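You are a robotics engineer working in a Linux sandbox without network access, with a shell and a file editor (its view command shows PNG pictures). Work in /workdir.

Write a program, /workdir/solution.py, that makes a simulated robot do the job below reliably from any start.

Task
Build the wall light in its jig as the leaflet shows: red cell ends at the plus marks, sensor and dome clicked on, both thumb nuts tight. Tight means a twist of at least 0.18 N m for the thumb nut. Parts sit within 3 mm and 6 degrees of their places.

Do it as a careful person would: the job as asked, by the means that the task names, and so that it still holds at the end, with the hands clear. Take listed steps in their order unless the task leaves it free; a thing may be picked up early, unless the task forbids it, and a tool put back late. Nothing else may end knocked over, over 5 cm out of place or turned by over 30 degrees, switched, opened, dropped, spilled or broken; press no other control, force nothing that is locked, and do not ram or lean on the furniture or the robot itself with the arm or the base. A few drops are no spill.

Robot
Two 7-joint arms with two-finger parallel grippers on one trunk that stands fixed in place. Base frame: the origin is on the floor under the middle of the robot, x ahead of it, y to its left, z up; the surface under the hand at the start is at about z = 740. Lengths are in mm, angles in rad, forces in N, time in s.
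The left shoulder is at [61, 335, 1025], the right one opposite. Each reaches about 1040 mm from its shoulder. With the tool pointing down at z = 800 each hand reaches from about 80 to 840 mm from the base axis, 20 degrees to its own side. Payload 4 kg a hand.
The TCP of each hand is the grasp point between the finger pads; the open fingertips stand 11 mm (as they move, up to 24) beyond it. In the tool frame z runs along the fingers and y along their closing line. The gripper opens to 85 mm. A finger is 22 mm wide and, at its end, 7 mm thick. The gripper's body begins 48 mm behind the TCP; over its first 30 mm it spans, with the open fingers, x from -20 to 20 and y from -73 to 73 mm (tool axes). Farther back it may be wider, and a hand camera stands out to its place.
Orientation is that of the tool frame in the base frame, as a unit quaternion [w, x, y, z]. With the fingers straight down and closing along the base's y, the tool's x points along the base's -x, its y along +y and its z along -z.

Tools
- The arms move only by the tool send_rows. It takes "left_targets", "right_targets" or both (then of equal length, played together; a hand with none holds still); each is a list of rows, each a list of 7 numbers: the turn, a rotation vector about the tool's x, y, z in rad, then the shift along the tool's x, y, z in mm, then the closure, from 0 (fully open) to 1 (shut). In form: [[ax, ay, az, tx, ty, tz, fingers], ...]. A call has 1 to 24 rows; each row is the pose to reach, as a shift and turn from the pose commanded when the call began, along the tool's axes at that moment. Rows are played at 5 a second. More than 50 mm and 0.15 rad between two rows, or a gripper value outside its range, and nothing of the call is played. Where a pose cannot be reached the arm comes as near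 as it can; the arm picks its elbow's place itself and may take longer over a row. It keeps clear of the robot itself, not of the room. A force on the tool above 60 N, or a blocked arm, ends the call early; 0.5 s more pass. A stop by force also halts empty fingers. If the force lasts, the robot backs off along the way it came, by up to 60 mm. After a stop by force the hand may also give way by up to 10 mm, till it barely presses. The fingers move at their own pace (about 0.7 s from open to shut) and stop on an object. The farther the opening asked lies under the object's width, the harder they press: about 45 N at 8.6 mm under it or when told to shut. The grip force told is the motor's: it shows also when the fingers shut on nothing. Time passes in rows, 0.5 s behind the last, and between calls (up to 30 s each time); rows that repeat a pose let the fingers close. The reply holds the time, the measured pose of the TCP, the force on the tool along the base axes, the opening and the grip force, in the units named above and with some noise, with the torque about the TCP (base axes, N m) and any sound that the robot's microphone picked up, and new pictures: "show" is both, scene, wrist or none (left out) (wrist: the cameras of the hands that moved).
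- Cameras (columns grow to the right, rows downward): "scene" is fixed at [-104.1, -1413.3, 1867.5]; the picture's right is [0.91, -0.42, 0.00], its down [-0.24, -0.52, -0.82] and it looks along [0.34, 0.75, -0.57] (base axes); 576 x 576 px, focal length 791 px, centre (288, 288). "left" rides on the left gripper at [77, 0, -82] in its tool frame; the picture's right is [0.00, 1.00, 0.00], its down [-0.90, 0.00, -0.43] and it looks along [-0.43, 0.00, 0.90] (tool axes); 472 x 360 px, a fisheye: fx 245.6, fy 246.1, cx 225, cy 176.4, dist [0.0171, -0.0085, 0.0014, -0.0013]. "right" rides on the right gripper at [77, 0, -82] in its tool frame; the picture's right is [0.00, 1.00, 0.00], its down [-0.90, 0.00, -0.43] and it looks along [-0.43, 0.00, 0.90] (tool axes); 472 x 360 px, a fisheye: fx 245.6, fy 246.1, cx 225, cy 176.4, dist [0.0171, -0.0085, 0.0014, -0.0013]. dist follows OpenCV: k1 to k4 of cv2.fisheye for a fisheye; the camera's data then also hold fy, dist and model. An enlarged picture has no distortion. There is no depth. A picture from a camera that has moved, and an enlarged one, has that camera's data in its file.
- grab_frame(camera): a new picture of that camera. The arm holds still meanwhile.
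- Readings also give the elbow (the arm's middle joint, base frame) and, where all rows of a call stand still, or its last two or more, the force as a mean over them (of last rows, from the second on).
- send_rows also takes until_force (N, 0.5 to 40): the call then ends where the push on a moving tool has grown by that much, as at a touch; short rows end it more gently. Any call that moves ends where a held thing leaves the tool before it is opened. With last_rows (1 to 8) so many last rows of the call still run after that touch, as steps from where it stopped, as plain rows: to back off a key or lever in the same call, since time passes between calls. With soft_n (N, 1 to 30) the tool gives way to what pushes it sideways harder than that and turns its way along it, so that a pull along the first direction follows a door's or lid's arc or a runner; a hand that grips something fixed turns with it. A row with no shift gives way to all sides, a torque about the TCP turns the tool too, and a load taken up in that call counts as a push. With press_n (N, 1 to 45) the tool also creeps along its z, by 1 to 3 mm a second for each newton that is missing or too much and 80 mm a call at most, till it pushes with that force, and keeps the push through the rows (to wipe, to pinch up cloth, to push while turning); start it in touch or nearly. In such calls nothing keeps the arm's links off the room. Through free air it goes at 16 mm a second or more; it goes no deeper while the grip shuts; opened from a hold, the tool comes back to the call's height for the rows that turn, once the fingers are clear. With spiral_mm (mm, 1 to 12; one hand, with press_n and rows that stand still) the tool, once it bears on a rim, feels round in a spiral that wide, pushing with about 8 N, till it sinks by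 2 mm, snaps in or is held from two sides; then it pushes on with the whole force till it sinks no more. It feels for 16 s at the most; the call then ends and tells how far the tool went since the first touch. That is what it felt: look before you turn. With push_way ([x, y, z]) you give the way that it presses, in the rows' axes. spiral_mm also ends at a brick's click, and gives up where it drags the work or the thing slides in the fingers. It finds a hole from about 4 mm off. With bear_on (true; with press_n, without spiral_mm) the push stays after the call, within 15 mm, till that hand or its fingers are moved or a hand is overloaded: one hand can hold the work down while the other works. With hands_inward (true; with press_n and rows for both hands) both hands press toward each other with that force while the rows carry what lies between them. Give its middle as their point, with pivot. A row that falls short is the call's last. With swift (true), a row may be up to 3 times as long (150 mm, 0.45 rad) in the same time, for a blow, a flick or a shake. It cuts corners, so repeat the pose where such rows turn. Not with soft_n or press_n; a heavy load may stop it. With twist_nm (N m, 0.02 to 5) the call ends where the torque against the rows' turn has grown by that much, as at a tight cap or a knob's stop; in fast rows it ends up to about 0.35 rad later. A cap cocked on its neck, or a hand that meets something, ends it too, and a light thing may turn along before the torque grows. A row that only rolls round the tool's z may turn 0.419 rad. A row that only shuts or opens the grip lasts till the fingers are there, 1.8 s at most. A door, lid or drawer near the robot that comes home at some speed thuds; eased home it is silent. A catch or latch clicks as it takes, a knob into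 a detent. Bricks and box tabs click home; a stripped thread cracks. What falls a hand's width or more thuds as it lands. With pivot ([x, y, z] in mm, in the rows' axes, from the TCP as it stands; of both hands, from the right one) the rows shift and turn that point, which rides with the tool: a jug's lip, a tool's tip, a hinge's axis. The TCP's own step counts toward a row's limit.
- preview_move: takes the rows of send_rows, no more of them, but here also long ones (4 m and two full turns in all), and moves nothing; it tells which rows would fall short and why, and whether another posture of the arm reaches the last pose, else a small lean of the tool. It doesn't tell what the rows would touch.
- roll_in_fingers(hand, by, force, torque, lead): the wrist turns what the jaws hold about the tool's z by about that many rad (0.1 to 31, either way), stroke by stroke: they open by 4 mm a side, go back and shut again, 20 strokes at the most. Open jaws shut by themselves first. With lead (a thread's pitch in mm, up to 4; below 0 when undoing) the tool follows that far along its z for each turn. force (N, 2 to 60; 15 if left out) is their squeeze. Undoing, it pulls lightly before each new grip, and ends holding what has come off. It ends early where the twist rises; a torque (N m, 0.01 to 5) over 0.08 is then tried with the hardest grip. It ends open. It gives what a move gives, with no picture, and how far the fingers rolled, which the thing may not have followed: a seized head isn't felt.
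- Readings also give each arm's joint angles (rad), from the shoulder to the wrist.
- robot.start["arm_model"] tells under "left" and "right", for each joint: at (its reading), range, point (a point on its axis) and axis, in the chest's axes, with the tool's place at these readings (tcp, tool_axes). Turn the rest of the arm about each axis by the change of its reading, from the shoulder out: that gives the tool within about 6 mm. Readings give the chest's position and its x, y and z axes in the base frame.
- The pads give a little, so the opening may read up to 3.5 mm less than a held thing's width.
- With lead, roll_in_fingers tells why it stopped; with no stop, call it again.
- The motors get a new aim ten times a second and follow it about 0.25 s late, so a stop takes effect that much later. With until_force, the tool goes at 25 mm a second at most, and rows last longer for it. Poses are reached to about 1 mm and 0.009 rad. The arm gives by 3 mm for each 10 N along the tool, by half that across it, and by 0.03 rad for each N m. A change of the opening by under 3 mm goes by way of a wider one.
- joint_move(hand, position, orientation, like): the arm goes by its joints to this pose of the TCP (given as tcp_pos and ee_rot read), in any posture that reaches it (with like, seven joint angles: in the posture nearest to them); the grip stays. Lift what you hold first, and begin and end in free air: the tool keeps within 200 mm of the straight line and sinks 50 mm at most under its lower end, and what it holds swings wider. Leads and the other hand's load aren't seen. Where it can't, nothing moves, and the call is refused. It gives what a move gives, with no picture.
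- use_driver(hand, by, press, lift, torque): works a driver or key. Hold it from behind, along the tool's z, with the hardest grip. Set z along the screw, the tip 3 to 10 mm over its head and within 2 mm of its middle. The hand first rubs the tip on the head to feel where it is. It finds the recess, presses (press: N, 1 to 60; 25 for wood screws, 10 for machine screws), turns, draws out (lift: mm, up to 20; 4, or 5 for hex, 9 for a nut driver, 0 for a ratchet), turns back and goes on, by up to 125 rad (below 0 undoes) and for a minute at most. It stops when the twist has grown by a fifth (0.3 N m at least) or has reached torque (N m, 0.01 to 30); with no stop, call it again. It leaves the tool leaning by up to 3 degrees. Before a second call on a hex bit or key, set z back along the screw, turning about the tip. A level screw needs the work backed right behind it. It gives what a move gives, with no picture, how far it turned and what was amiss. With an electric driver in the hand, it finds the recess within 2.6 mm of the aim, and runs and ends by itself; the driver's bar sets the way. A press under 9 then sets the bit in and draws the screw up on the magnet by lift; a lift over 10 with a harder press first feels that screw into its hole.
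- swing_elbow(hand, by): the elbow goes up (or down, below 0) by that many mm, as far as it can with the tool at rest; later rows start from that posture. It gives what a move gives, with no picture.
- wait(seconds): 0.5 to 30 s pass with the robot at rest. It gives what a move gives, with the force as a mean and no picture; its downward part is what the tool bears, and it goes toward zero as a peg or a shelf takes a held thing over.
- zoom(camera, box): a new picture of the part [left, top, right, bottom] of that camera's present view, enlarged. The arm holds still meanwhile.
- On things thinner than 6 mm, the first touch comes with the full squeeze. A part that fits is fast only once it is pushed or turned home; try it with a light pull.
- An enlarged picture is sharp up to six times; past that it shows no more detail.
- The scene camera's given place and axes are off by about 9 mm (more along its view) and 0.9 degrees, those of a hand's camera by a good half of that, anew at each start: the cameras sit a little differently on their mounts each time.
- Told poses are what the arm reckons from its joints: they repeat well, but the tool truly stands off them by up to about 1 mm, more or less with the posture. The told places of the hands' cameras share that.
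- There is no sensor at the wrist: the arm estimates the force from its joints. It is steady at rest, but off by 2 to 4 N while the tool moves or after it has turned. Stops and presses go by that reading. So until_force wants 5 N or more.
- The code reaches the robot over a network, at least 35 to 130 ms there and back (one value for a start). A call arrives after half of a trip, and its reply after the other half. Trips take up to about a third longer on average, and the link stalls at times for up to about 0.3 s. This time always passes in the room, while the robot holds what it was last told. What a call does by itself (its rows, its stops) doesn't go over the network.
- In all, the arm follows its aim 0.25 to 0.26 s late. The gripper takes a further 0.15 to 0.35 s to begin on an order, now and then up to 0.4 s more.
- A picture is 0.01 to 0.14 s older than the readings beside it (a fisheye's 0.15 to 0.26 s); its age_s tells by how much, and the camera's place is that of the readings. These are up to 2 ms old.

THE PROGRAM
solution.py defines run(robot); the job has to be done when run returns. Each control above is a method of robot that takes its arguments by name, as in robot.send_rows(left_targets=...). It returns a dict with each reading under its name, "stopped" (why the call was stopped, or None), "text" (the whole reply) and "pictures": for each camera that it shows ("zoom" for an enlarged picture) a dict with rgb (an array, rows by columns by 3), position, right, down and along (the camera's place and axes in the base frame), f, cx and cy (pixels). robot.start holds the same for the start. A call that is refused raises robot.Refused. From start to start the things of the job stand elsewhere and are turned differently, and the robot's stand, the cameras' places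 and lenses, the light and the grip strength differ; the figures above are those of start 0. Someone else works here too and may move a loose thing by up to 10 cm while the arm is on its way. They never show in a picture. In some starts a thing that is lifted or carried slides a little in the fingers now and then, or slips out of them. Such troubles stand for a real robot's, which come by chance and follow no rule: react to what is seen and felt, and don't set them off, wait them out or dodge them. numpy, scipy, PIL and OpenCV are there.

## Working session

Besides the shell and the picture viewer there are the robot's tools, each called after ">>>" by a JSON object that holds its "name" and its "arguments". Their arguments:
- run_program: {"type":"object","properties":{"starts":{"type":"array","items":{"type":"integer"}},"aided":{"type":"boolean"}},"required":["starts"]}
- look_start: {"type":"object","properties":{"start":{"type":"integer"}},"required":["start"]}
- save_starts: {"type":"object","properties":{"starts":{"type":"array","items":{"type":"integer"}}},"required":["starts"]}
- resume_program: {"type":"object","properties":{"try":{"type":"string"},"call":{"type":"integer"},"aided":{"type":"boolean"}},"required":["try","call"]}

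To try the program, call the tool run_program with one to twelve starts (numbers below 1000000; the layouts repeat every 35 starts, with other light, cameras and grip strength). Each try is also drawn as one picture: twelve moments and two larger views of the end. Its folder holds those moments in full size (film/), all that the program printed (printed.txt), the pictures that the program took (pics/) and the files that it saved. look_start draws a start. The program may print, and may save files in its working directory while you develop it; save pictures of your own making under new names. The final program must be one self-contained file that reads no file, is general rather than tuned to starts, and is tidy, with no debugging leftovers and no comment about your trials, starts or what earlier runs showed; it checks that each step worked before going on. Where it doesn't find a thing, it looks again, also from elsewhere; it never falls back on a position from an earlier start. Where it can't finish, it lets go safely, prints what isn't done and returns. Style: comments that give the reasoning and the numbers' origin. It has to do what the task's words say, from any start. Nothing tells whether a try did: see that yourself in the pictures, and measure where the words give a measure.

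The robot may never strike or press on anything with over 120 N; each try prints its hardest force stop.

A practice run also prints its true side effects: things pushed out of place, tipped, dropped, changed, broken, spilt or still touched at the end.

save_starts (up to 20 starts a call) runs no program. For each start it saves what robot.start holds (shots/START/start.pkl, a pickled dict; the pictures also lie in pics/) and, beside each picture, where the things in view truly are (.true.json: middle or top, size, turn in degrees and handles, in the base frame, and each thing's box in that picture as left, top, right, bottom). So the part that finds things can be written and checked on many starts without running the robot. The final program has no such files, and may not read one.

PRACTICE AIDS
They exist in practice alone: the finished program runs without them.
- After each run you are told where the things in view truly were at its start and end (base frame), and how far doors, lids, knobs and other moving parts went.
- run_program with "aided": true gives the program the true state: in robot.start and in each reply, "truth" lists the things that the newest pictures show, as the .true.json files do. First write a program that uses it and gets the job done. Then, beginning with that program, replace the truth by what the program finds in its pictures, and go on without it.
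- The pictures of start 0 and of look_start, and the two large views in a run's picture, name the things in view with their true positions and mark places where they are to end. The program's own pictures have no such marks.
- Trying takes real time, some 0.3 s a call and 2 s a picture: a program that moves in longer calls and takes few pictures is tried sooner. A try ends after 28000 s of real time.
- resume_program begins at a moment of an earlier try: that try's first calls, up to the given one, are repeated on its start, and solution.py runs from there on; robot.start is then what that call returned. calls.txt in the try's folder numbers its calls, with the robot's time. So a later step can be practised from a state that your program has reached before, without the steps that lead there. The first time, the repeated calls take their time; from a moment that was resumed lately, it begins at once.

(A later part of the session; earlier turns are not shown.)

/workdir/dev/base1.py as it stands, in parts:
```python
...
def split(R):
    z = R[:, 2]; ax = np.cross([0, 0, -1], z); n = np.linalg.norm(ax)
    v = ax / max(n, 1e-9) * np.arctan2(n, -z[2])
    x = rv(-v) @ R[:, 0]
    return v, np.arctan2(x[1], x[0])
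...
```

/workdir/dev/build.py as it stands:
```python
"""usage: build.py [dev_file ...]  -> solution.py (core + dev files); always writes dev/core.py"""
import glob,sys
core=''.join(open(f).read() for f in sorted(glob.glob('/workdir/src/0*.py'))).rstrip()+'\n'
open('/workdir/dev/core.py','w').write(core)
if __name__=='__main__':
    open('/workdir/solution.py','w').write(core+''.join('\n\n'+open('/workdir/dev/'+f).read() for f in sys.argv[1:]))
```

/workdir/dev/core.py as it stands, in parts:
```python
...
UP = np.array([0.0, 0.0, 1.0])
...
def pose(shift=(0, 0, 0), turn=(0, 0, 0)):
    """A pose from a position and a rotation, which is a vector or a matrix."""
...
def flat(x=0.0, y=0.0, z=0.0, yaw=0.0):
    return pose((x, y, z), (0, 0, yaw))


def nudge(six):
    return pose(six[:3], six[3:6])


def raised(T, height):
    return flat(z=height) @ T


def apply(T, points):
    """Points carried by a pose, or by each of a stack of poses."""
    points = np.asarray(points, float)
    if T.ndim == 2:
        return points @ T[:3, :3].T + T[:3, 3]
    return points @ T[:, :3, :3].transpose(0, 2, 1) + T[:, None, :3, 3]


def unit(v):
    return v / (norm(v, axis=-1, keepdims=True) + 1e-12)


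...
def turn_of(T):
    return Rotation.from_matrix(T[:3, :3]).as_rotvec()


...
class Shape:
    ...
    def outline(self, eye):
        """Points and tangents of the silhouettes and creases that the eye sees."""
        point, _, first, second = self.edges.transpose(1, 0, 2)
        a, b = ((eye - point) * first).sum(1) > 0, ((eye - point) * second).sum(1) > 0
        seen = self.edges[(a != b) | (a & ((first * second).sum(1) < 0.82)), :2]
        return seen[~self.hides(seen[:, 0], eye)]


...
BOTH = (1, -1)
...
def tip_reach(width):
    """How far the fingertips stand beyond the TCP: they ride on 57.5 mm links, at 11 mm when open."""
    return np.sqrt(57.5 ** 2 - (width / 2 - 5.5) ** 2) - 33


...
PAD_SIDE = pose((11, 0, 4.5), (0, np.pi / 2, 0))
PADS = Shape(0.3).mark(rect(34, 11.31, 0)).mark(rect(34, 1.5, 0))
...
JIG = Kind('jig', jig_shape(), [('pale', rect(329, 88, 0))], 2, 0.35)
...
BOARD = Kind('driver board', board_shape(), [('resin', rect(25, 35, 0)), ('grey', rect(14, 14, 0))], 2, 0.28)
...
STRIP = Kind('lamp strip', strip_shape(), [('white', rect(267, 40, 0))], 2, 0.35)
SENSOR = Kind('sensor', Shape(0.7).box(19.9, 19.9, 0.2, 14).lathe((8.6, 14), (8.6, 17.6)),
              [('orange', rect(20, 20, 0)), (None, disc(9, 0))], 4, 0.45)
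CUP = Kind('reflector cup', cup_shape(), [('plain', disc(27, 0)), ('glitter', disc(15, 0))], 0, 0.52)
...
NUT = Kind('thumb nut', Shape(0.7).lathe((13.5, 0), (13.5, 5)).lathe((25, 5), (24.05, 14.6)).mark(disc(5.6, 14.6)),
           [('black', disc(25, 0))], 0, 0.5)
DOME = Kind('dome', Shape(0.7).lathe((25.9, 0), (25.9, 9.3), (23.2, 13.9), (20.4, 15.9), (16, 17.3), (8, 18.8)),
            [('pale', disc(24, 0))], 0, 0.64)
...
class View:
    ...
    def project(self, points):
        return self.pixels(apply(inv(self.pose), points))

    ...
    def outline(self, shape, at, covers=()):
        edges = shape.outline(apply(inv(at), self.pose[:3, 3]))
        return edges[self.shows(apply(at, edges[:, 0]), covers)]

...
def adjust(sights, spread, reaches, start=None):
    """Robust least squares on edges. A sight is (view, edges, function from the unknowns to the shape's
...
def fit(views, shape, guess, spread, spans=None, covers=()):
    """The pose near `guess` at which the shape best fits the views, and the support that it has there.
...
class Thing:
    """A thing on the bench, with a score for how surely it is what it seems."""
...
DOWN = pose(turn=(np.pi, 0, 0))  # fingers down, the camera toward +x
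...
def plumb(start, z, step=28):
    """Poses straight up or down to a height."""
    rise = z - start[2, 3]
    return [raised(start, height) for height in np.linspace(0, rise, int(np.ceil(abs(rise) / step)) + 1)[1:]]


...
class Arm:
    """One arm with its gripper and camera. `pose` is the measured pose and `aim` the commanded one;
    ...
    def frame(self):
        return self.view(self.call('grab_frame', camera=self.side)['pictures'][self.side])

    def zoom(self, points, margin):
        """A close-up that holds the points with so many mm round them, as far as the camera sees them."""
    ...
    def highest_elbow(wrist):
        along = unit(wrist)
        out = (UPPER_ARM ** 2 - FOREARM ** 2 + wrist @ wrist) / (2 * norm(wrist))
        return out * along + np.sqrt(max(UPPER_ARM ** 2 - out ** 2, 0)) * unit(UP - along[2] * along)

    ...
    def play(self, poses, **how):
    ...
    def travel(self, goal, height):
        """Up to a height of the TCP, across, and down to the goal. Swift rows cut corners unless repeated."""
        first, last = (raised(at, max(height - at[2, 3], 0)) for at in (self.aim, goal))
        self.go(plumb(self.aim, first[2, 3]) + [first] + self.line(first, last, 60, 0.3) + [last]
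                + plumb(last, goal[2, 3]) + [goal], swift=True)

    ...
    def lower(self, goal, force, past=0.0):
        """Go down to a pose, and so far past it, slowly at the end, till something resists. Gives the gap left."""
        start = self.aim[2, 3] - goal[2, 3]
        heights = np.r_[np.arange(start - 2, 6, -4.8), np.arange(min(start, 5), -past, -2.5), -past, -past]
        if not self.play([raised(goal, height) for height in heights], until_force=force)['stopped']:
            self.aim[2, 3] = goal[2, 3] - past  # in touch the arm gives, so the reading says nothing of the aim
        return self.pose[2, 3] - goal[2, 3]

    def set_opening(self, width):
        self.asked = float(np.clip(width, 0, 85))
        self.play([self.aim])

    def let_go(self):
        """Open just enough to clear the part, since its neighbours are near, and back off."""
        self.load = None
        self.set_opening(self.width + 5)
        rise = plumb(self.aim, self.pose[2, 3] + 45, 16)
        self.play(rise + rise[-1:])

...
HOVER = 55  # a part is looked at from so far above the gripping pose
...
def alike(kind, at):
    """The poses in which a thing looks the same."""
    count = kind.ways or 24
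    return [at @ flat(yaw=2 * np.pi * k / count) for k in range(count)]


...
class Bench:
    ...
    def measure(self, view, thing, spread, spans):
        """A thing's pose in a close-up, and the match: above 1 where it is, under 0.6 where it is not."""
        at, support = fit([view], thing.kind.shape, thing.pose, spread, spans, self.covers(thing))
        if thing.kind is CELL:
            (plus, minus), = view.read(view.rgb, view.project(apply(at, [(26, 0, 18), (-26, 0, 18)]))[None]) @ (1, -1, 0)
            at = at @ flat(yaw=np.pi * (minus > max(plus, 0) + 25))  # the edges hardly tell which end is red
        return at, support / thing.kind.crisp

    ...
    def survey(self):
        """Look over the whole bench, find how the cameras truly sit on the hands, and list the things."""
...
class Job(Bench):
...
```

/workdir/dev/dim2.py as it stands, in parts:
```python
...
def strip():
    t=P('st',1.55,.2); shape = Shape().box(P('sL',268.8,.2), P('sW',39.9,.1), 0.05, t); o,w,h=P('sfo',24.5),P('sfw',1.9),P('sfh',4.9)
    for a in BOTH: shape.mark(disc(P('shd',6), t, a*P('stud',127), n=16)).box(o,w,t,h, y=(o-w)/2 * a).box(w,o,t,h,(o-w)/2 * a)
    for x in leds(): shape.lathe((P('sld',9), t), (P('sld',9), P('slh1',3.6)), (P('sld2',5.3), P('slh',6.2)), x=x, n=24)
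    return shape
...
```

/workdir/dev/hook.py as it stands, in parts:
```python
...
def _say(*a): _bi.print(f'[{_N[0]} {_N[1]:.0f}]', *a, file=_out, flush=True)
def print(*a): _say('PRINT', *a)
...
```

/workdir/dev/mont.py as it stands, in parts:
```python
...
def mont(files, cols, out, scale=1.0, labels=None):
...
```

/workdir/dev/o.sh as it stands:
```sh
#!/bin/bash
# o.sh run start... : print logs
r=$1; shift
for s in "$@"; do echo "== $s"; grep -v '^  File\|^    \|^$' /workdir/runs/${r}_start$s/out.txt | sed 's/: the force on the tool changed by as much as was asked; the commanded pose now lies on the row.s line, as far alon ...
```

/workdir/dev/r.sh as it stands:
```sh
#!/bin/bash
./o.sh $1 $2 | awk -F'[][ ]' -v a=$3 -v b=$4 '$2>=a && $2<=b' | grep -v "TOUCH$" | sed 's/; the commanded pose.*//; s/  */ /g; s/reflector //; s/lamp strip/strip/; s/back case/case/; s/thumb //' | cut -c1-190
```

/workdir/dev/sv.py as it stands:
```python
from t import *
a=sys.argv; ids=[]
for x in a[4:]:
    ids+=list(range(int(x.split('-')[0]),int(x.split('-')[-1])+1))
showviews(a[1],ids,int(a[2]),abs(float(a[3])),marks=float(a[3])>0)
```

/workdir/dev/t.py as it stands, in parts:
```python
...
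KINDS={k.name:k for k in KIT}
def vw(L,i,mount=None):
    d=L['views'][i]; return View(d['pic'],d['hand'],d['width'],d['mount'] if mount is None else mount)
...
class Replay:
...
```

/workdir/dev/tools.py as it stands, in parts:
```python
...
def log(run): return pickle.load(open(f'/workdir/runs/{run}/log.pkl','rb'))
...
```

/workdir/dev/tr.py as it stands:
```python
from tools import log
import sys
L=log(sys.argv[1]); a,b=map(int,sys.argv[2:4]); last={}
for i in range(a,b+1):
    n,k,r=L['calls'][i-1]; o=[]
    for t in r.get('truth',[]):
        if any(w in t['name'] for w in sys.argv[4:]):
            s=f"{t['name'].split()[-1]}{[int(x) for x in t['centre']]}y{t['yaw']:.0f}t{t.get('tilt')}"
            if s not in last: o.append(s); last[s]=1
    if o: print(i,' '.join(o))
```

View /workdir/tmp/m.png

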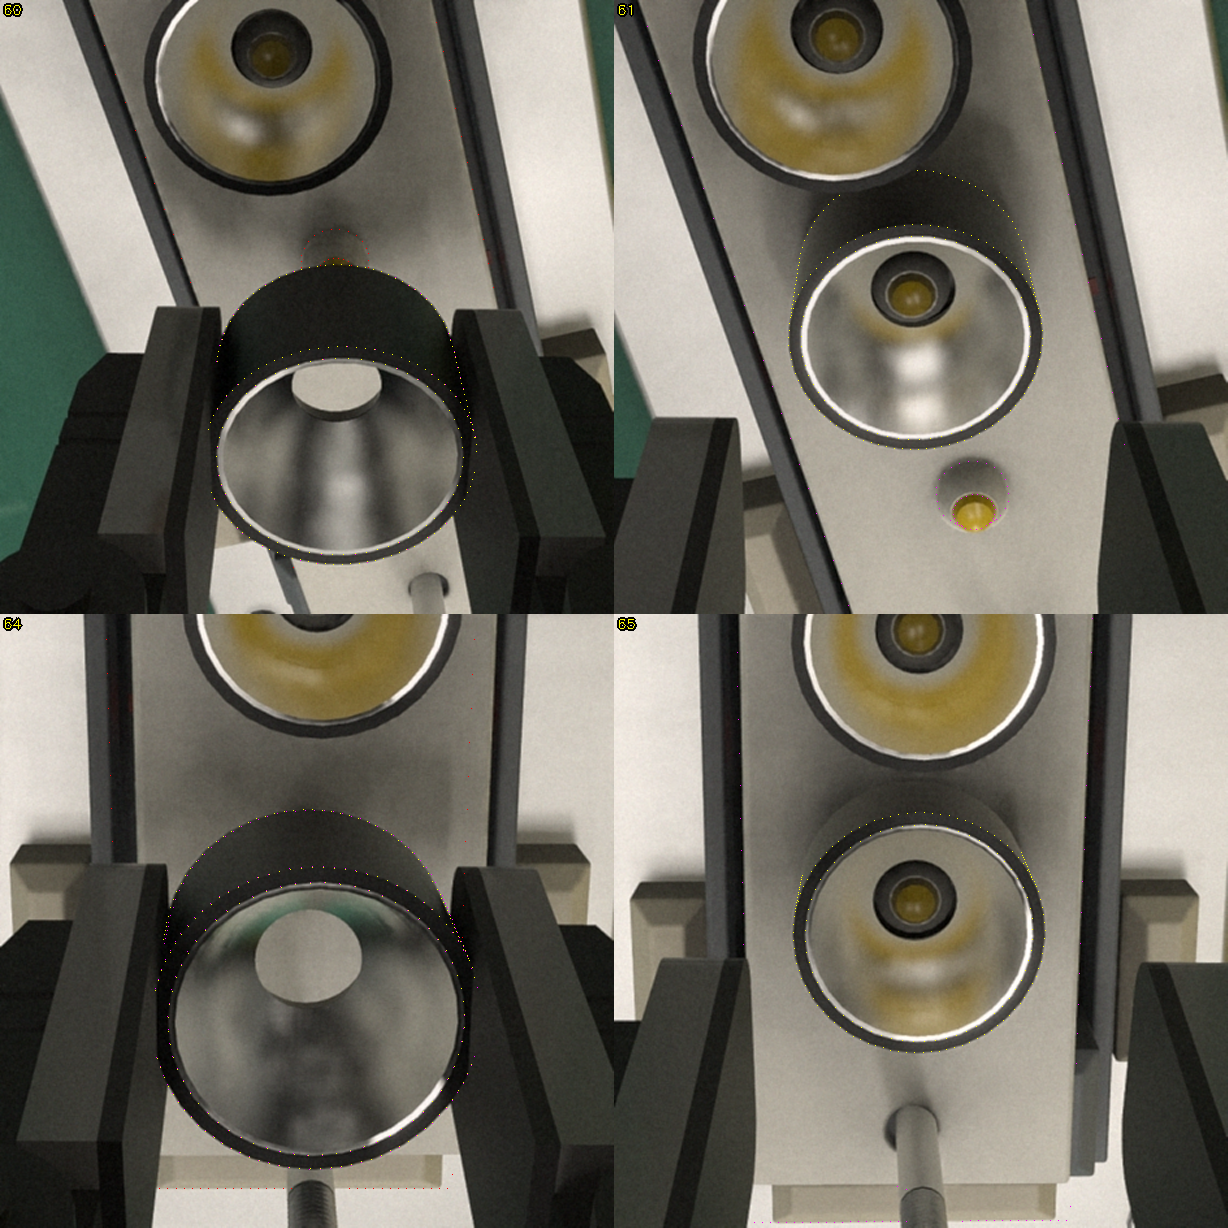

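```bash
cd /workdir/dev; ./r.sh 020 9 100 150 | grep -v "stops so far" | grep -v fit# | cut -c1-150 | head -40; python tr.py 020_start9 1 150 strip; python - <<'E'
from t import *
L=log('020_start9')
for i,(n,k,r) in enumerate(L['calls'],1):
    if 100<i<150 and n=='send_rows':
        s='left' if 'left_targets' in k else 'right'
        if r[s+'_tcp_pos'][2]<775: print(i,s,r[s+'_tcp_pos'],r[s+'_width'],r[s+'_grip_force'],r[s+'_contact_force'])
E
```

```text
[105 199] EXAMINE#0 v41 strip [714. 139. 748.] -> None cpu=13
[109 216] EXAMINE#1 v43 strip [637. 106. 754.] -> [636. 100.1 743.1] tilt=0 m=1.71 cpu=12
[109 216] STEP 5 strip
[109 216] PICK strip [636. 100. 743.] tilt=0 left cost=5.7 open=58 lean=[-0. -0. 0.] yaw=-100
[112 235] lowered err=[-0.4 -0.2 -2. ] [-3 -1 1] F=[ 0.5 1.5 -2.7]
[113 237] PRINT Trying again: the fingers closed to 32 mm where the strip was.
[121 247] EXAMINE#2 v47 strip [637. 98. 755.] -> [636.5 100.1 743.1] tilt=0 m=1.64 cpu=12
[121 247] STEP 5 strip
[121 247] PICK strip [636. 100. 743.] tilt=0 left cost=5.9 open=58 lean=[-0. -0. 0.] yaw=80
[124 267] lowered err=[-0.2 0.5 -2.2] [ 0 1 -4] F=[1.3 0.2 0.7]
[125 268] PRINT Trying again: the fingers closed to 32 mm where the strip was.
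[133 278] EXAMINE#3 v51 strip [632. 100. 748.] -> [636.4 100.7 743.1] tilt=0 m=1.65 cpu=10
[133 278] STEP 5 strip
[133 278] PICK strip [636. 101. 743.] tilt=0 left cost=10.9 open=58 lean=[-0. -0. 0.] yaw=80
[136 296] lowered err=[-0.1 0.5 -2.3] [1 0 4] F=[0.2 0. 2.4]
[137 297] PRINT Trying again: the fingers closed to 32 mm where the strip was.
[145 308] EXAMINE#4 v55 strip [633. 101. 748.] -> [636.6 100.7 743.1] tilt=0 m=1.63 cpu=10
[145 308] STEP 5 strip
[145 308] PICK strip [637. 101. 743.] tilt=0 left cost=11.0 open=58 lean=[-0. -0. 0.] yaw=-100
[148 326] lowered err=[-0.3 -0.3 -1.8] [3 3 2] F=[ 1. 0. -1.7]
[149 332] PRINT Trying again: the fingers closed to 31 mm where the strip was.
1 strip[717, 127, 755]y-90t0
12 strip[636, 101, 743]y-100t0
149 strip[637, 101, 743]y-100t0
112 left [635.5, 100.4, 760.6] 58.1 0.0 [0.5, 1.5, -2.7]
113 left [636.6, 99.5, 765.0] 31.5 0.6 [-0.4, 2.0, 5.1]
114 left [636.6, 99.6, 765.0] 36.5 0.1 [0.1, 1.0, -2.4]
124 left [636.3, 100.9, 760.3] 58.5 0.1 [1.3, 0.2, 0.7]
125 left [636.8, 100.4, 765.1] 31.5 0.5 [0.5, 1.8, 6.0]
126 left [636.5, 100.4, 765.2] 36.5 0.1 [1.3, 0.4, 0.3]
136 left [636.4, 101.0, 760.1] 58.5 0.1 [0.2, 0.0, 2.4]
137 left [637.1, 100.1, 765.2] 31.5 1.1 [-0.3, 0.1, 8.6]
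138 left [636.9, 100.1, 765.4] 36.5 0.0 [0.7, -0.5, 1.0]
148 left [635.8, 99.8, 761.1] 58.5 0.0 [1.0, 0.0, -1.7]
149 left [636.5, 99.1, 765.3] 31.2 0.6 [-0.7, -0.1, 5.5]
```

```bash
cd /workdir/dev; cat > t14.py <<'E'
from t import *
import glob
rows=[]
for d in sorted(glob.glob('/workdir/runs/020_*')+glob.glob('/workdir/runs/017_*')):
    run=d.split('/')[-1]; L=log(run); prev={s:L['start'] for s in('left','right')}
    for i,(n,k,r) in enumerate(L['calls'],1):
        for s in ('left','right'):
            if s+'_joint angles' not in r: continue
            if n=='send_rows' and s+'_targets' in k:
                rows.append(dict(run=run,i=i,side=s,q0=prev[s][s+'_joint angles'],q1=r[s+'_joint angles'],e0=prev[s][s+'_elbow'],e1=r[s+'_elbow'],rows=k[s+'_targets'],swift=k.get('swift'),stopped=r['stopped'],p0=prev[s][s+'_tcp_pos'],p1=r[s+'_tcp_pos'],r1=r[s+'_ee_rot']))
            prev[s]=r
    model=L['start']['arm_model']
pickle.dump((rows,model),open('/workdir/tmp/moves.pkl','wb'))
print(len(rows)); print({k:np.round(v,2).tolist() for k,v in model['left'].items()})
E
python t14.py
```

```text
2461Traceback (most recent call last):
  File "/workdir/dev/t14.py", line 14, in <module>
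    print(len(rows)); print({k:np.round(v,2).tolist() for k,v in model['left'].items()})
                               ~~~~~~~~^^^^^
    return _wrapfunc(a, 'round', decimals=decimals, out=out)
    return _wrapit(obj, method, *args, **kwds)
    result = getattr(arr, method)(*args, **kwds)
numpy._core._exceptions._UFuncOutputCastingError: Cannot cast ufunc 'multiply' output from dtype('float64') to dtype('bool') with casting rule 'same_kind'
```

```bash
cd /workdir/dev; sed -n '1,3p;107,114p' ../runs/020_start9/calls.txt | cut -c1-150; cat exp.py | head -30; cat build.py; grep -h "gripped" -B6 ../runs/020_start0/out.txt | grep -A6 "PICK lamp" | grep gripped
```

```text
1 1.6 s send_rows
2 1.8 s zoom
3 1.9 s zoom
107 213.8 s grab_frame
108 216.5 s send_rows
109 216.6 s grab_frame
110 231.4 s send_rows
111 231.5 s zoom
112 235.2 s send_rows
113 236.7 s send_rows
114 238.3 s send_rows
def run(robot):
    out=open('out.txt','w'); S='left'
    call=Link(robot); arm=Arm(call,robot.start,S); arm.asked=16
    base=arm.pose.copy()
    def st(tag,r): print(tag,'t',r['time'],(arm.pose[:3,3]-base[:3,3]).round(1),'yaw',round(float(turn_of(inv(base)@arm.pose)[2]),3),'F',r[S+'_contact_force'],'Tz',r[S+'_torque'][2],'w',r[S+'_width'],r[S+'_grip_force'],r['stopped'],r.get('heard'),file=out,flush=True)
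    def look():
        h=arm.aim.copy(); arm.set_opening(38); arm.play(plumb(h,h[2,3]+50,20)); g=robot.grab_frame(camera=S)
        print('  TRUTH',[(t['centre'],t['yaw']) for t in g['truth'] if 'nut' in t['name'] and t['centre'][2]>780],file=out,flush=True)
        arm.play(plumb(arm.aim,h[2,3],20)+[h])
    z=0; a=0
    def turn(to,dz=0,step=0.4):
        nonlocal a,z
        n=int(abs(to-a)/step)+1
        rows=[[0,0,(to-a)*u,0,0,0,1-arm.asked/85] for u in list(np.arange(1,n+1)/n)+[1]]
        r=call('send_rows',left_targets=rows); arm.follow(r,arm.aim@flat(yaw=to-a)); a=to; return r
    for k in range(8):
        arm.set_opening(33); arm.move(raised(base,-0.6*k)@flat(yaw=a)); turn(-3.2); arm.set_opening(20); st('stroke',turn(1.3))
    look()
    arm.set_opening(33); turn(-3.0)
    for k in range(4): st('free',turn(a+0.1))
    arm.set_opening(0)
    for k in range(38): st('held',turn(a+0.1))
    look()
    for k in range(2): st('free',turn(a+0.05))
    arm.set_opening(0)
    for k in range(12): st('back',turn(a-0.1))
    look()
    for t in (0.12,0.2,0.3,0.35):
        why=arm.roll(3,torque=t,lead=0.8); print(t,why,file=out); look()
"""usage: build.py [dev_file ...]  -> solution.py (core + dev files); always writes dev/core.py"""
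import glob,sys
core=''.join(open(f).read() for f in sorted(glob.glob('/workdir/src/0*.py'))).rstrip()+'\n'
open('/workdir/dev/core.py','w').write(core)
if __name__=='__main__':
    open('/workdir/solution.py','w').write(core+''.join('\n\n'+open('/workdir/dev/'+f).read() for f in sys.argv[1:]))
[74 140]   gripped w=40.0 dheld=[-0.41 -0.05  0.01] [ 3  0 -2] F=[-1.8 -0.5  2.3]
```

```bash
cd /workdir/dev; cat > exp.py <<'E'
RESUME=('020_start9',109)
def _exp(job):
    job.survey()
    arm=job.arms[0]; strip=next(t for t in job.loose if t.kind is STRIP)
    def tr(): _say('  TRUTH',[(t['centre'],t['yaw'],t.get('tilt')) for t in _R[-1][2]['truth'] if 'strip' in t['name']])
    for name,w,tips,under,past in [('socket',24.6,1.6,9,0.5),('socket',24.6,1.6,9,-1),('socket',24.6,1.6,5,0.5),('edge',40,0,4,1),('edge',40,0,2.5,1),('edge',40,0,9,4)]:
        hand=min((at@flat(z=tips+tip_reach(w))@DOWN for at in alike(STRIP,strip.pose)),key=arm.strain)
        arm.asked=w+8; arm.travel(raised(hand,HOVER),820)
        strip.pose,m=job.measure(arm.zoom(strip.points,14),strip,(9,9,1,.003,.003,.04),(10,10,0,0,0,.04))
        hand=min((at@flat(z=tips+tip_reach(w))@DOWN for at in alike(STRIP,strip.pose)),key=arm.strain)
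        arm.lower(hand,9,past=past); arm.set_opening(w-under)
        _say(name,under,past,'closed',arm.width,arm.squeeze,arm.force,(arm.pose-hand)[:3,3])
        arm.play(plumb(arm.aim,hand[2,3]+30,10)); _say('  lifted',arm.width,arm.squeeze); arm.zoom(apply(arm.pose,[(0,0,20)]),30); tr()
        a=arm.aim; arm.play([flat(x)@a for x in (20,40,20,0,0)]); _say('  shaken',arm.width,arm.squeeze); arm.frame(); tr()
        arm.lower(hand,9); arm.let_go()
Job.build=_exp
E
python build.py hook.py exp.py
```

```text
(no output)
```

>>> {"name": "resume_program", "arguments": {"try": "020_start9", "call": 109, "aided": true}}

```text
start 9: the program ran to its end; ended at 317 s after 68 calls; force stops 0; side effects: none; picture: runs/021_start9/film.png
truly, at the start (base frame, mm): back case middle [811.0, 327.0, 771.0], turned 0.0 degrees; light hood middle [380.0, 82.0, 761.0], turned -99.0 degrees; lamp strip middle [717.0, 127.0, 755.0], turned -90.0 degrees; lithium cell middle [299.0, 345.0, 749.0], turned -166.0 degrees; lithium cell middle [448.0, 316.0, 752.0], turned 165.0 degrees; lithium cell middle [500.0, 231.0, 751.0], turned 145.0 degrees; driver board middle [775.0, 431.0, 749.0], turned -78.0 degrees; reflector cup middle [806.0, -274.0, 748.0], turned -56.0 degrees; reflector cup middle [533.0, -169.0, 748.0], turned -68.0 degrees; reflector cup middle [346.0, -151.0, 748.0], turned 150.0 degrees; reflector cup middle [440.0, -177.0, 748.0], turned 5.0 degrees; reflector cup middle [647.0, 66.0, 748.0], turned 14.0 degrees; reflector cup middle [695.0, -314.0, 748.0], turned 94.0 degrees; triple lens middle [645.0, -168.0, 745.0], turned 25.0 degrees; triple lens middle [506.0, -315.0, 745.0], turned -157.0 degrees; sensor block middle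 [577.0, 338.0, 749.0], turned 152.0 degrees
truly, at the end (base frame, mm): back case middle [533.0, 40.0, 777.0], turned -90.0 degrees; light hood middle [380.0, 82.0, 761.0], turned -99.0 degrees; lamp strip middle [641.0, 99.0, 743.0], turned -99.0 degrees; lithium cell middle [533.0, 123.0, 759.0], turned -90.0 degrees; lithium cell middle [533.0, -16.0, 759.0], turned -90.0 degrees; lithium cell middle [533.0, 53.0, 759.0], turned -90.0 degrees; driver board middle [533.0, -64.0, 759.0], turned -90.0 degrees; reflector cup middle [735.0, -331.0, 748.0], turned -161.0 degrees; reflector cup middle [533.0, -169.0, 748.0], turned -68.0 degrees; reflector cup middle [346.0, -151.0, 748.0], turned 150.0 degrees; reflector cup middle [440.0, -178.0, 748.0], turned 6.0 degrees; reflector cup middle [596.0, 51.0, 748.0], turned 59.0 degrees; reflector cup middle [695.0, -314.0, 748.0], turned 94.0 degrees; triple lens middle [599.0, -204.0, 747.0], turned 27.0 degrees; triple lens middle [506.0, -315.0, 745.0], turned -157.0 degrees; sensor block middle [577.0, 338.0, 749.0], turned 152.0 degrees
```

```bash
cd /workdir/dev; grep -E "closed|lifted|shaken|TRUTH|Error|thud" ../runs/021_start9/out.txt | cut -c1-130
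```

```text
[5 226] socket 9 0.5 closed 24.7 23.7 [-1.3 -1.3  1.7] [0.31 0.12 0.12]
[6 228]   lifted 24.7 23.7
[7 228]   TRUTH [([637.0, 100.0, 773.0], -100.0, 0)]
[8 230]   shaken 24.7 24.4
[9 230]   TRUTH [([636.0, 101.0, 773.0], -100.0, 0)]
[16 241] socket 9 -1 closed 24.7 25.6 [-0.4  2.6  0.6] [-0.05 -0.27  1.02]
[17 242]   lifted 24.7 25.5
[18 242]   TRUTH [([639.0, 99.0, 773.0], -98.0, 0)]
[19 244]   shaken 24.7 25.8
[20 244]   TRUTH [([639.0, 99.0, 773.0], -98.0, 0)]
[27 257] socket 5 0.5 closed 24.7 17.0 [-0.4  0.3  1.8] [-0.58  0.15  0.66]
[28 258]   lifted 24.7 17.6
[29 258]   TRUTH [([640.0, 99.0, 773.0], -99.0, 0)]
[30 260]   shaken 24.7 16.8
[31 260]   TRUTH [([639.0, 99.0, 773.0], -99.0, 0)]
[38 273] edge 4 1 closed 35.0 2.0 [-3.   0.5  6.3] [ 0.41 -0.73  2.41]
[39 274]   lifted 39.1 1.4
[40 274]   TRUTH [([641.0, 99.0, 743.0], -99.0, 0)]
[41 276]   shaken 36.5 0.1
[42 276]   TRUTH [([641.0, 99.0, 743.0], -99.0, 0)]
[49 288] edge 2.5 1 closed 37.6 0.9 [-1.4 -0.6  4. ] [-0.34 -0.28  1.9 ]
[50 290]   lifted 37.2 0.0
[51 290]   TRUTH [([641.0, 99.0, 743.0], -99.0, 0)]
[52 291]   shaken 37.2 0.1
[53 291]   TRUTH [([641.0, 99.0, 743.0], -99.0, 0)]
[60 304] edge 9 4 closed 31.5 2.8 [-4.9  0.3 11.3] [ 0.17 -0.71  2.99]
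[61 305]   lifted 30.8 0.0
[62 305]   TRUTH [([641.0, 99.0, 743.0], -99.0, 0)]
[63 307]   shaken 30.8 0.1
[64 307]   TRUTH [([641.0, 99.0, 743.0], -99.0, 0)]
```

```bash
cd /workdir/dev; cat > ik.py <<'E'
from t import *
rows,model=pickle.load(open('/workdir/tmp/moves.pkl','rb'))
def fk(side,q):
    m=model[side]; T=np.eye(4); P=[];A=[]
    for p,a,d in zip(np.array(m['point']),np.array(m['axis']),np.array(q)-m['at']):
        P.append(apply(T,p)); A.append(T[:3,:3]@a)
        T=T@pose(p)@pose(turn=a*d)@pose(-p)
    return flat(z=1024.9)@T@pose(m['tcp'],np.array(m['tool_axes']).T),np.array(P)+(0,0,1024.9),np.array(A)
def track(side,q,poses,W=np.ones(7)):
    q=np.array(q,float); out=[]
    for g in poses:
        for it in range(40):
            T,P,A=fk(side,q); e=np.r_[(g-T)[:3,3]/1000,turn_of(g@inv(T))]
            if norm(e)<1e-3: break
            J=np.r_[np.cross(A,T[:3,3]-P).T/1000,A.T]*W
            d=W*(J.T@np.linalg.solve(J@J.T+1e-5*np.eye(6),e)); q+=d*min(1,0.1/abs(d).max())
        out.append((q.copy(),P[3]))
    return out
if __name__=='__main__':
    big=[r for r in rows if len(r['rows'])>8 and not r['stopped'] and norm(np.subtract(r['p0'],r['p1']))>150][::6]
    E=[]
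    for r in big:
        T0=fk(r['side'],r['q0'])[0]
        o=track(r['side'],r['q0'],[T0@pose(x[3:6],x[:3]) for x in r['rows']])
        E.append((norm(o[-1][1]-r['e1']),abs(o[-1][0]-r['q1']).max()))
    print(len(E),np.percentile(E,[25,50,75,90,100],axis=0))
    def off(r,q):
        T,P,A=fk(r['side'],q); w=P[5]-P[1]; return (P[3]-P[1]-Arm.highest_elbow(w))@unit(np.cross(UP,w))*(1 if r['side']=='left' else -1)
    D=np.array([(off(r,r['q0']),off(r,r['q1'])) for r in rows])
    print(np.percentile(D[:,1],[0,1,5,25,50,75,95,99,100]),np.percentile(D[:,1]-D[:,0],[0,1,5,95,99,100]))
    for k in np.argsort(-abs(D[:,1]-D[:,0]))[:16]:
        r=rows[k]; print(r['run'],r['i'],r['side'],D[k].round(),np.round(r['p0']),np.round(r['p1']),np.round(r['q0'],1),np.round(r['q1'],1))
E
python ik.py
```

```text
76 [[  1.478   0.008]
 [  2.37    0.016]
 [  4.131   0.028]
 [  7.152   0.05 ]
 [355.305   2.103]]
[-211.977 -163.222 -127.221  -54.368   25.541   76.48   128.028  182.537  289.235] [-251.392 -175.272  -97.29   106.088  192.706  321.578]
020_start26 296 left [-32. 289.] [583.  43. 846.] [299. 410. 978.] [ 0.6  0.9  0.2  1.2 -0.2  1.1 -1.9] [-1.4  0.9 -2.   2.1  0.8  1.5  0.4]
017_start13 266 right [-49. 264.] [583. -37. 867.] [ 301. -410.  981.] [ 0.7  0.9  0.3  1.2 -0.3  1.2 -1.7] [-1.5  0.7 -1.9  2.1  0.7  1.4  0.5]
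017_start9 112 left [-71. 238.] [688. 176. 910.] [301. 410. 980.] [ 0.5  0.7  0.5  1.6 -0.6  0.6 -1.8] [-1.6  0.6 -1.9  2.1  0.6  1.3  0.6]
020_start26 150 left [ -7. 279.] [584. 173. 844.] [299. 410. 977.] [ 0.3  0.8  0.1  1.4 -0.1  1.  -1.6] [-1.5  0.8 -2.   2.1  0.7  1.4  0.4]
020_start34 30 left [-150.  131.] [424.  11. 816.] [299. 410. 980.] [ 1.4  0.7  0.9  2.  -0.7  0.5 -0.2] [ 1.2 -0.3  1.2  2.2  0.3  1.1  1.1]
017_start9 57 left [-74. 195.] [533. -15. 821.] [500. 230. 823.] [ 0.9  0.9  0.5  1.3 -0.4  1.1 -1.9] [-0.4  0.9 -1.   1.8  0.9  1.  -0.4]
020_start9 71 left [-75. 191.] [533. -14. 822.] [498. 231. 824.] [ 0.9  0.9  0.5  1.3 -0.4  1.  -1.9] [-0.4  0.8 -1.   1.9  0.9  0.9 -0.4]
020_start18 294 left [-62. 200.] [634. -10. 940.] [309. 398. 980.] [ 0.7  1.   0.7  0.6 -0.6  1.6 -1.9] [-1.6  0.5 -1.8  2.1  0.6  1.2  0.7]
017_start9 119 left [-149.  108.] [372.  28. 940.] [176. 194. 940.] [-1.8 -0.6 -2.1  1.7 -0.5  1.2  0.8] [-1.1  0.3 -2.1  2.4  0.3  1.  -0.2]
020_start26 468 right [-153.   99.] [ 594. -344.  940.] [ 572. -306.  940.] [ 0.5  0.8  1.1  1.4 -0.7  1.4  0. ] [-0.3  0.7 -0.7  1.4  0.4  1.2  1.2]
020_start26 458 right [  98. -153.] [ 571. -308.  940.] [ 592. -345.  940.] [-0.3  0.7 -0.7  1.4  0.4  1.2  1.2] [ 0.5  0.8  1.1  1.4 -0.7  1.4  0. ]
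020_start6 579 left [-160.   89.] [556. 151. 940.] [301. 410. 981.] [ 0.9  0.8  1.1  1.4 -0.7  1.4  0.7] [ 1.  -0.2  1.2  2.2  0.2  1.1  1.2]
017_start1 104 left [-117.  123.] [665. 454. 940.] [665. 411. 940.] [ 0.2  0.9  1.   1.  -0.7  1.5 -1.5] [-0.5  1.  -1.   1.   0.8  1.5  1.8]
020_start18 51 right [ 102. -137.] [ 300. -410.  981.] [431.  -0. 826.] [ 1.1 -0.3  1.2  2.2  0.3  1.1  1.2] [ 1.2  0.8  0.8  1.7 -0.7  1.   0.9]
020_start26 32 left [-148.   88.] [452. 106. 818.] [459. 110. 826.] [ 1.3  0.7  0.8  2.  -0.3  0.5 -0.9] [ 0.2  0.7 -0.5  1.8  0.4  0.8  0.2]
020_start18 17 left [-103.  132.] [384. -66. 825.] [390.  60. 817.] [ 1.4  0.7  0.6  1.8 -0.3  0.6 -0.8] [ 0.2  0.7 -0.7  1.9  0.7  0.8  0.3]
```

```bash
cd /workdir/dev; for s in 0 21 23 26; do grep "nut m=" ../runs/020_start$s/out.txt | awk '{printf "%s:%s ", $4,$7}'; echo; done; python sv.py 020_start26 3 0.9 125 126 129 130 141 142
```

```text
v90:m=0.96 v91:m=0.76 v92:m=0.91 v92:m=0.93 v93:m=0.96 v94:m=0.94 v95:m=0.52 v99:m=1.06 v100:m=0.81 v101:m=0.97 v101:m=0.98 v102:m=0.96 
v83:m=1.00 v84:m=0.49 v88:m=1.00 v89:m=0.77 v90:m=0.85 v90:m=0.97 v91:m=1.06 v92:m=1.04 v93:m=0.64 v94:m=0.80 v94:m=1.11 v95:m=1.02 
v96:m=0.98 v97:m=0.71 v98:m=0.87 v98:m=0.95 v99:m=0.97 v100:m=1.03 v101:m=0.80 v102:m=0.93 v102:m=0.99 v103:m=0.98 
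v124:m=0.83 v125:m=0.50 v129:m=0.51 v133:m=0.69 v137:m=0.52 v141:m=0.72 v142:m=0.64 v143:m=0.70 v143:m=1.07 v144:m=0.93 v145:m=1.00 v146:m=0.55 v150:m=1.06 v151:m=0.79 v152:m=1.04 v153:m=0.58 v154:m=0.75 v154:m=0.99 v155:m=1.05 
```

View /workdir/tmp/m.png

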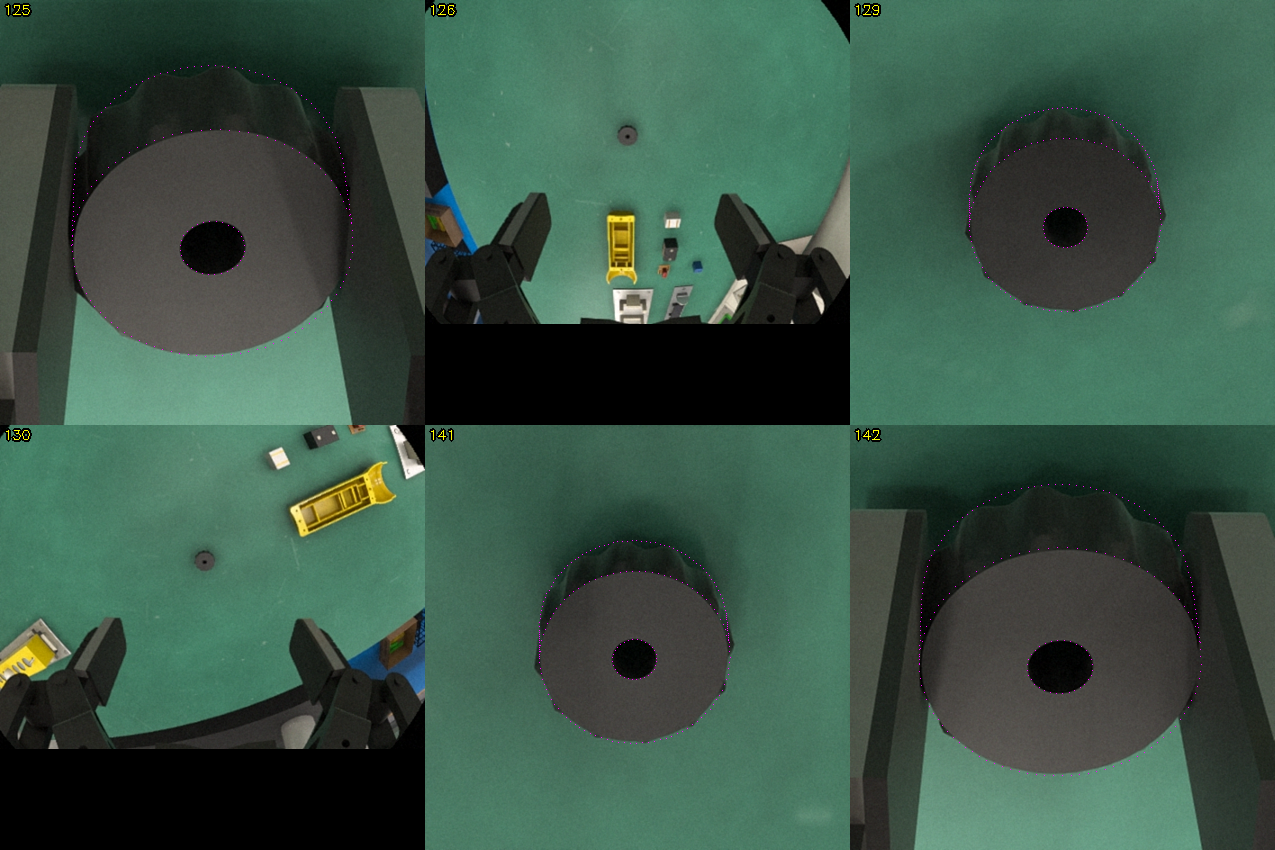

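```bash
cd /workdir/dev; cat > t15.py <<'E'
from t import *
import glob
for d in sorted(sum((glob.glob(f'/workdir/runs/{a}_*') for a in sys.argv[1:]),[])):
    run=d.split('/')[-1]; L=log(run); E={'left':[],'right':[]}
    for f in L['fits']:
        k=KINDS[f['kind']]
        if f['spread'][0]==9 and f['match']>0.8 and k in (CUP,NUT,DOME,SENSOR,BOARD):
            v=L['views'][f['view']]; V=vw(L,f['view'])
            at,s=fit([V],k.shape,f['at'],(9,9,9,0,0,0.02*bool(k.ways)))
            mid=Thing(k,at).middle; tr=[np.array(t['centre']) for t in L['calls'][v['call']-1][2].get('truth',[])]
            if not tr: continue
            c=min(tr,key=lambda c:norm(c-mid)); e=mid-c; e[2]=at[2,3]-740
            if norm(e)<8: E[v['side']].append(V.hand[:3,:3].T@e)
    print(run,*[f'{s} n={len(e)} {np.mean(e,0).round(1)} sd {np.std(e,0).round(1)}' for s,e in E.items() if e])
E
python t15.py 020 017
```

```text
017_start1 left n=4 [0.3 0.3 0.5] sd [0.2 0.5 0.5] right n=4 [ 0.2 -0.1  0.9] sd [0.4 0.2 0.2]
017_start13 left n=5 [-0.1  0.3  0.4] sd [0.2 0.5 0.4] right n=4 [ 0.6  0.4 -0.1] sd [0.3 0.3 0.1]
017_start18
017_start9 left n=1 [-0.2  0.9  1.1] sd [0. 0. 0.] right n=1 [-1.2  0.5  2.1] sd [0. 0. 0.]
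020_start0 left n=1 [0.5 0.5 0.1] sd [0. 0. 0.] right n=7 [ 0.1 -0.2 -0.6] sd [0.4 0.4 0.4]
020_start18 left n=1 [-0.1  0.3  1.6] sd [0. 0. 0.] right n=1 [-0.   0.5  1.3] sd [0. 0. 0.]
020_start21 left n=3 [-0.   0.3  0.2] sd [0.3 0.2 0.3] right n=5 [-0.   1.5 -1.1] sd [0.6 0.4 0.1]
020_start23 left n=4 [-0.8  0.   0.7] sd [0.1 0.3 0.3] right n=4 [0.4 0.1 0.7] sd [0.4 0.3 0.2]
020_start26 left n=7 [-0.1  0.4  0.4] sd [0.5 0.2 0.5] right n=3 [-1.7 -0.6  3.5] sd [0.1 0.1 0.2]
020_start34 left n=1 [-0.9  1.2  2.3] sd [0. 0. 0.] right n=1 [-0.3 -0.2  1.3] sd [0. 0. 0.]
020_start6 left n=3 [ 0.3 -0.6  0.2] sd [0.1 0.5 0.3] right n=5 [ 0.6 -0.3  0.4] sd [0.3 0.4 0.1]
020_start9 left n=1 [-0.5  0.6  1.1] sd [0. 0. 0.] right n=1 [-0.6  0.3  1.6] sd [0. 0. 0.]
```

```bash
cd /workdir/dev; cat > t16.py <<'E'
from t import *
import glob,os
def grab(run):
    f=f'/workdir/tmp/cal_{run}.pkl'
    if os.path.exists(f): return pickle.load(open(f,'rb'))
    got=[]; orig=core.calibrate
    class Done(Exception): pass
    def c(*a):
        got.append(a)
        if len(got)==2: raise Done
        return orig(*a)
    core.calibrate=c
    try: Job(Replay(run)).survey()
    except Done: pass
    core.calibrate=orig; pickle.dump(got,open(f,'wb')); return got
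def cal(close_up, views, jig, mount, zs, loose):
    def sight(view, edges, at):
        return view, edges, lambda x: inv(view.hand @ mount @ nudge(x)) @ at(x)
    halves=[PADS.edges[(PADS.edges[:,0,1]>0)==(s>0),:2] for s in BOTH]
    sights = [sight(close_up, e, lambda x,s=s: close_up.hand @ PAD_SIDE @ flat(y=s*x[12])) for s,e in zip(BOTH,halves)] * 3
    n=0
    for view in views:
        edges = view.outline(JIG.shape, jig)
        if len(edges) > 150:
            sights.append(sight(view, edges, lambda x: jig @ nudge(x[6:]))); n+=1
    x = adjust(sights, [4, 4, 4, 0.015, 0.015, 0.015, 5, 5, zs, 0, 0, 0.02,loose], (8, 6, 5, 4, 3, 3, 2, 2))
    return mount @ nudge(x),x,n
def errs(L,side,mount):
    E=[]
    for f in L['fits']:
        k=KINDS[f['kind']]; v=L['views'][f['view']]
        if v['side']==side and f['spread'][0]==9 and f['match']>0.8 and k in (CUP,NUT,DOME,SENSOR,BOARD) and len(E)<3:
            V=vw(L,f['view'],mount); g=V.pose@inv(v['hand']@v['mount'])@f['at']
            at,s=fit([V],k.shape,g,(9,9,9,0,0,0.02*bool(k.ways)))
            mid=Thing(k,at).middle; tr=[np.array(t['centre']) for t in L['calls'][v['call']-1][2].get('truth',[])]
            c=min(tr,key=lambda c:norm(c-mid)); e=mid-c; e[2]=at[2,3]-740
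            if norm(e)<8: E.append(V.hand[:3,:3].T@e)
    return np.mean(E,0) if E else None
if __name__=='__main__':
  for d in sorted(glob.glob('/workdir/runs/020_*')):
    run=d.split('/')[-1]; L=log(run)
    for side,a in zip(('left','right'),grab(run)):
        o=[]
        for zs,lo in((2,0),(0.3,0),(0.3,0.2)):
            m,x,n=cal(*a,zs,lo); o.append(f'{errs(L,side,m).round(1)} jz{a[2][2,3]+x[8]:.1f}')
        print(run,side,n,*o,f'gap{x[12]:.2f} w{a[0].width}')
E
python t16.py
```

```text
020_start0 left 3 [0.5 0.5 0.1] jz744.9 [ 0.6  0.5 -0.9] jz747.3 [ 0.7  0.6 -0.9] jz747.3 gap0.04 w0.0
020_start0 right 3 [-0.1 -0.1 -0.4] jz746.7 [-0.1 -0.1 -0.6] jz747.4 [-0.  -0.1 -0.7] jz747.4 gap0.01 w0.0
020_start18 left 3 [-0.1  0.3  1.6] jz745.3 [-0.1  0.2  1.2] jz746.9 [-0.   0.3  1.2] jz746.9 gap0.03 w0.0
020_start18 right 3 [-0.   0.5  1.3] jz746.0 [0.  0.5 1.1] jz747.0 [-0.   0.6  1.1] jz747.0 gap0.03 w0.0
020_start21 left 3 [-0.   0.3  0.2] jz744.8 [ 0.1  0.1 -1. ] jz747.7 [ 0.2  0.2 -1. ] jz747.7 gap0.01 w0.0
020_start21 right 3 [ 0.3  1.5 -1. ] jz746.3 [ 0.3  1.5 -1.4] jz747.8 [ 0.4  1.5 -1.6] jz747.9 gap0.02 w0.0
020_start23 left 4 [-0.8  0.   0.7] jz745.2 [-0.8  0.   0.7] jz745.2 [-0.8 -0.1  0.7] jz745.2 gap0.04 w0.0
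020_start23 right 2 [0.3 0.1 0.6] jz745.2 [0.3 0.1 0.6] jz745.2 [0.1 0.2 1.7] jz745.2 gap-0.09 w0.0
020_start26 left 4 [0.1 0.4 0.7] jz745.4 [0.  0.4 1.2] jz744.2 [0.  0.3 1.2] jz744.2 gap-0.02 w0.0
020_start26 right 2 [-1.7 -0.6  3.5] jz743.5 [-1.7 -0.6  3.5] jz744.0 [-1.7 -0.4  3.4] jz744.0 gap-0.16 w0.0
020_start34 left 3 [-0.9  1.2  2.3] jz744.1 [-0.8  1.1  1.7] jz745.6 [-0.9  1.1  1.7] jz745.6 gap0.01 w0.0
020_start34 right 3 [-0.3 -0.2  1.3] jz746.1 [-0.3 -0.3  1.4] jz745.7 [-0.3 -0.3  1.4] jz745.7 gap0.04 w0.0
020_start6 left 3 [ 0.3 -0.6  0.2] jz744.7 [ 0.4 -0.6 -0.2] jz745.8 [ 0.5 -0.6 -0.4] jz745.8 gap0.04 w0.0
020_start6 right 3 [ 0.6 -0.3  0.3] jz745.1 [ 0.6 -0.3  0. ] jz745.8 [ 0.7 -0.2 -0. ] jz745.9 gap0.06 w0.0
020_start9 left 3 [-0.5  0.6  1.1] jz744.7 [-0.5  0.6  0.7] jz745.5 [-0.5  0.6  0.6] jz745.5 gap0.07 w0.0
020_start9 right 3 [-0.6  0.3  1.6] jz744.9 [-0.6  0.3  1.3] jz745.5 [-0.6  0.3  1.3] jz745.5 gap0.03 w0.0
```

```bash
cd /workdir/dev; python - <<'E'
from t16 import *
ims=[]
for run,i in (('020_start26',1),('020_start26',0),('020_start23',1)):
    a=grab(run)[i]; m,x,n=cal(*a,2,0); v=a[0]; v.pose=v.hand@m
    print((inv(NOM)@m)[:3,3],(inv(NOM)@a[3])[:3,3])
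    v.rgb=np.clip(v.rgb*2.5,0,255)
    im=np.ascontiguousarray(v.rgb[:,:,::-1]).astype(np.uint8)
    for u in v.project(apply(v.hand@PAD_SIDE,PADS.edges[::3,0])): cv2.circle(im,tuple(u.round().astype(int).tolist()),0,(255,0,255))
    ims.append(im)
mont(ims,3,'/workdir/tmp/m.png',1,['26r','26l','23r'])
E
```

```text
[-3.759  5.644 16.443] [-3.578  4.685 16.878]
[-2.867 -1.808 -2.543] [-2.044 -2.67  -2.425]
[2.152 4.781 9.496] [1.943 4.016 8.213]
```

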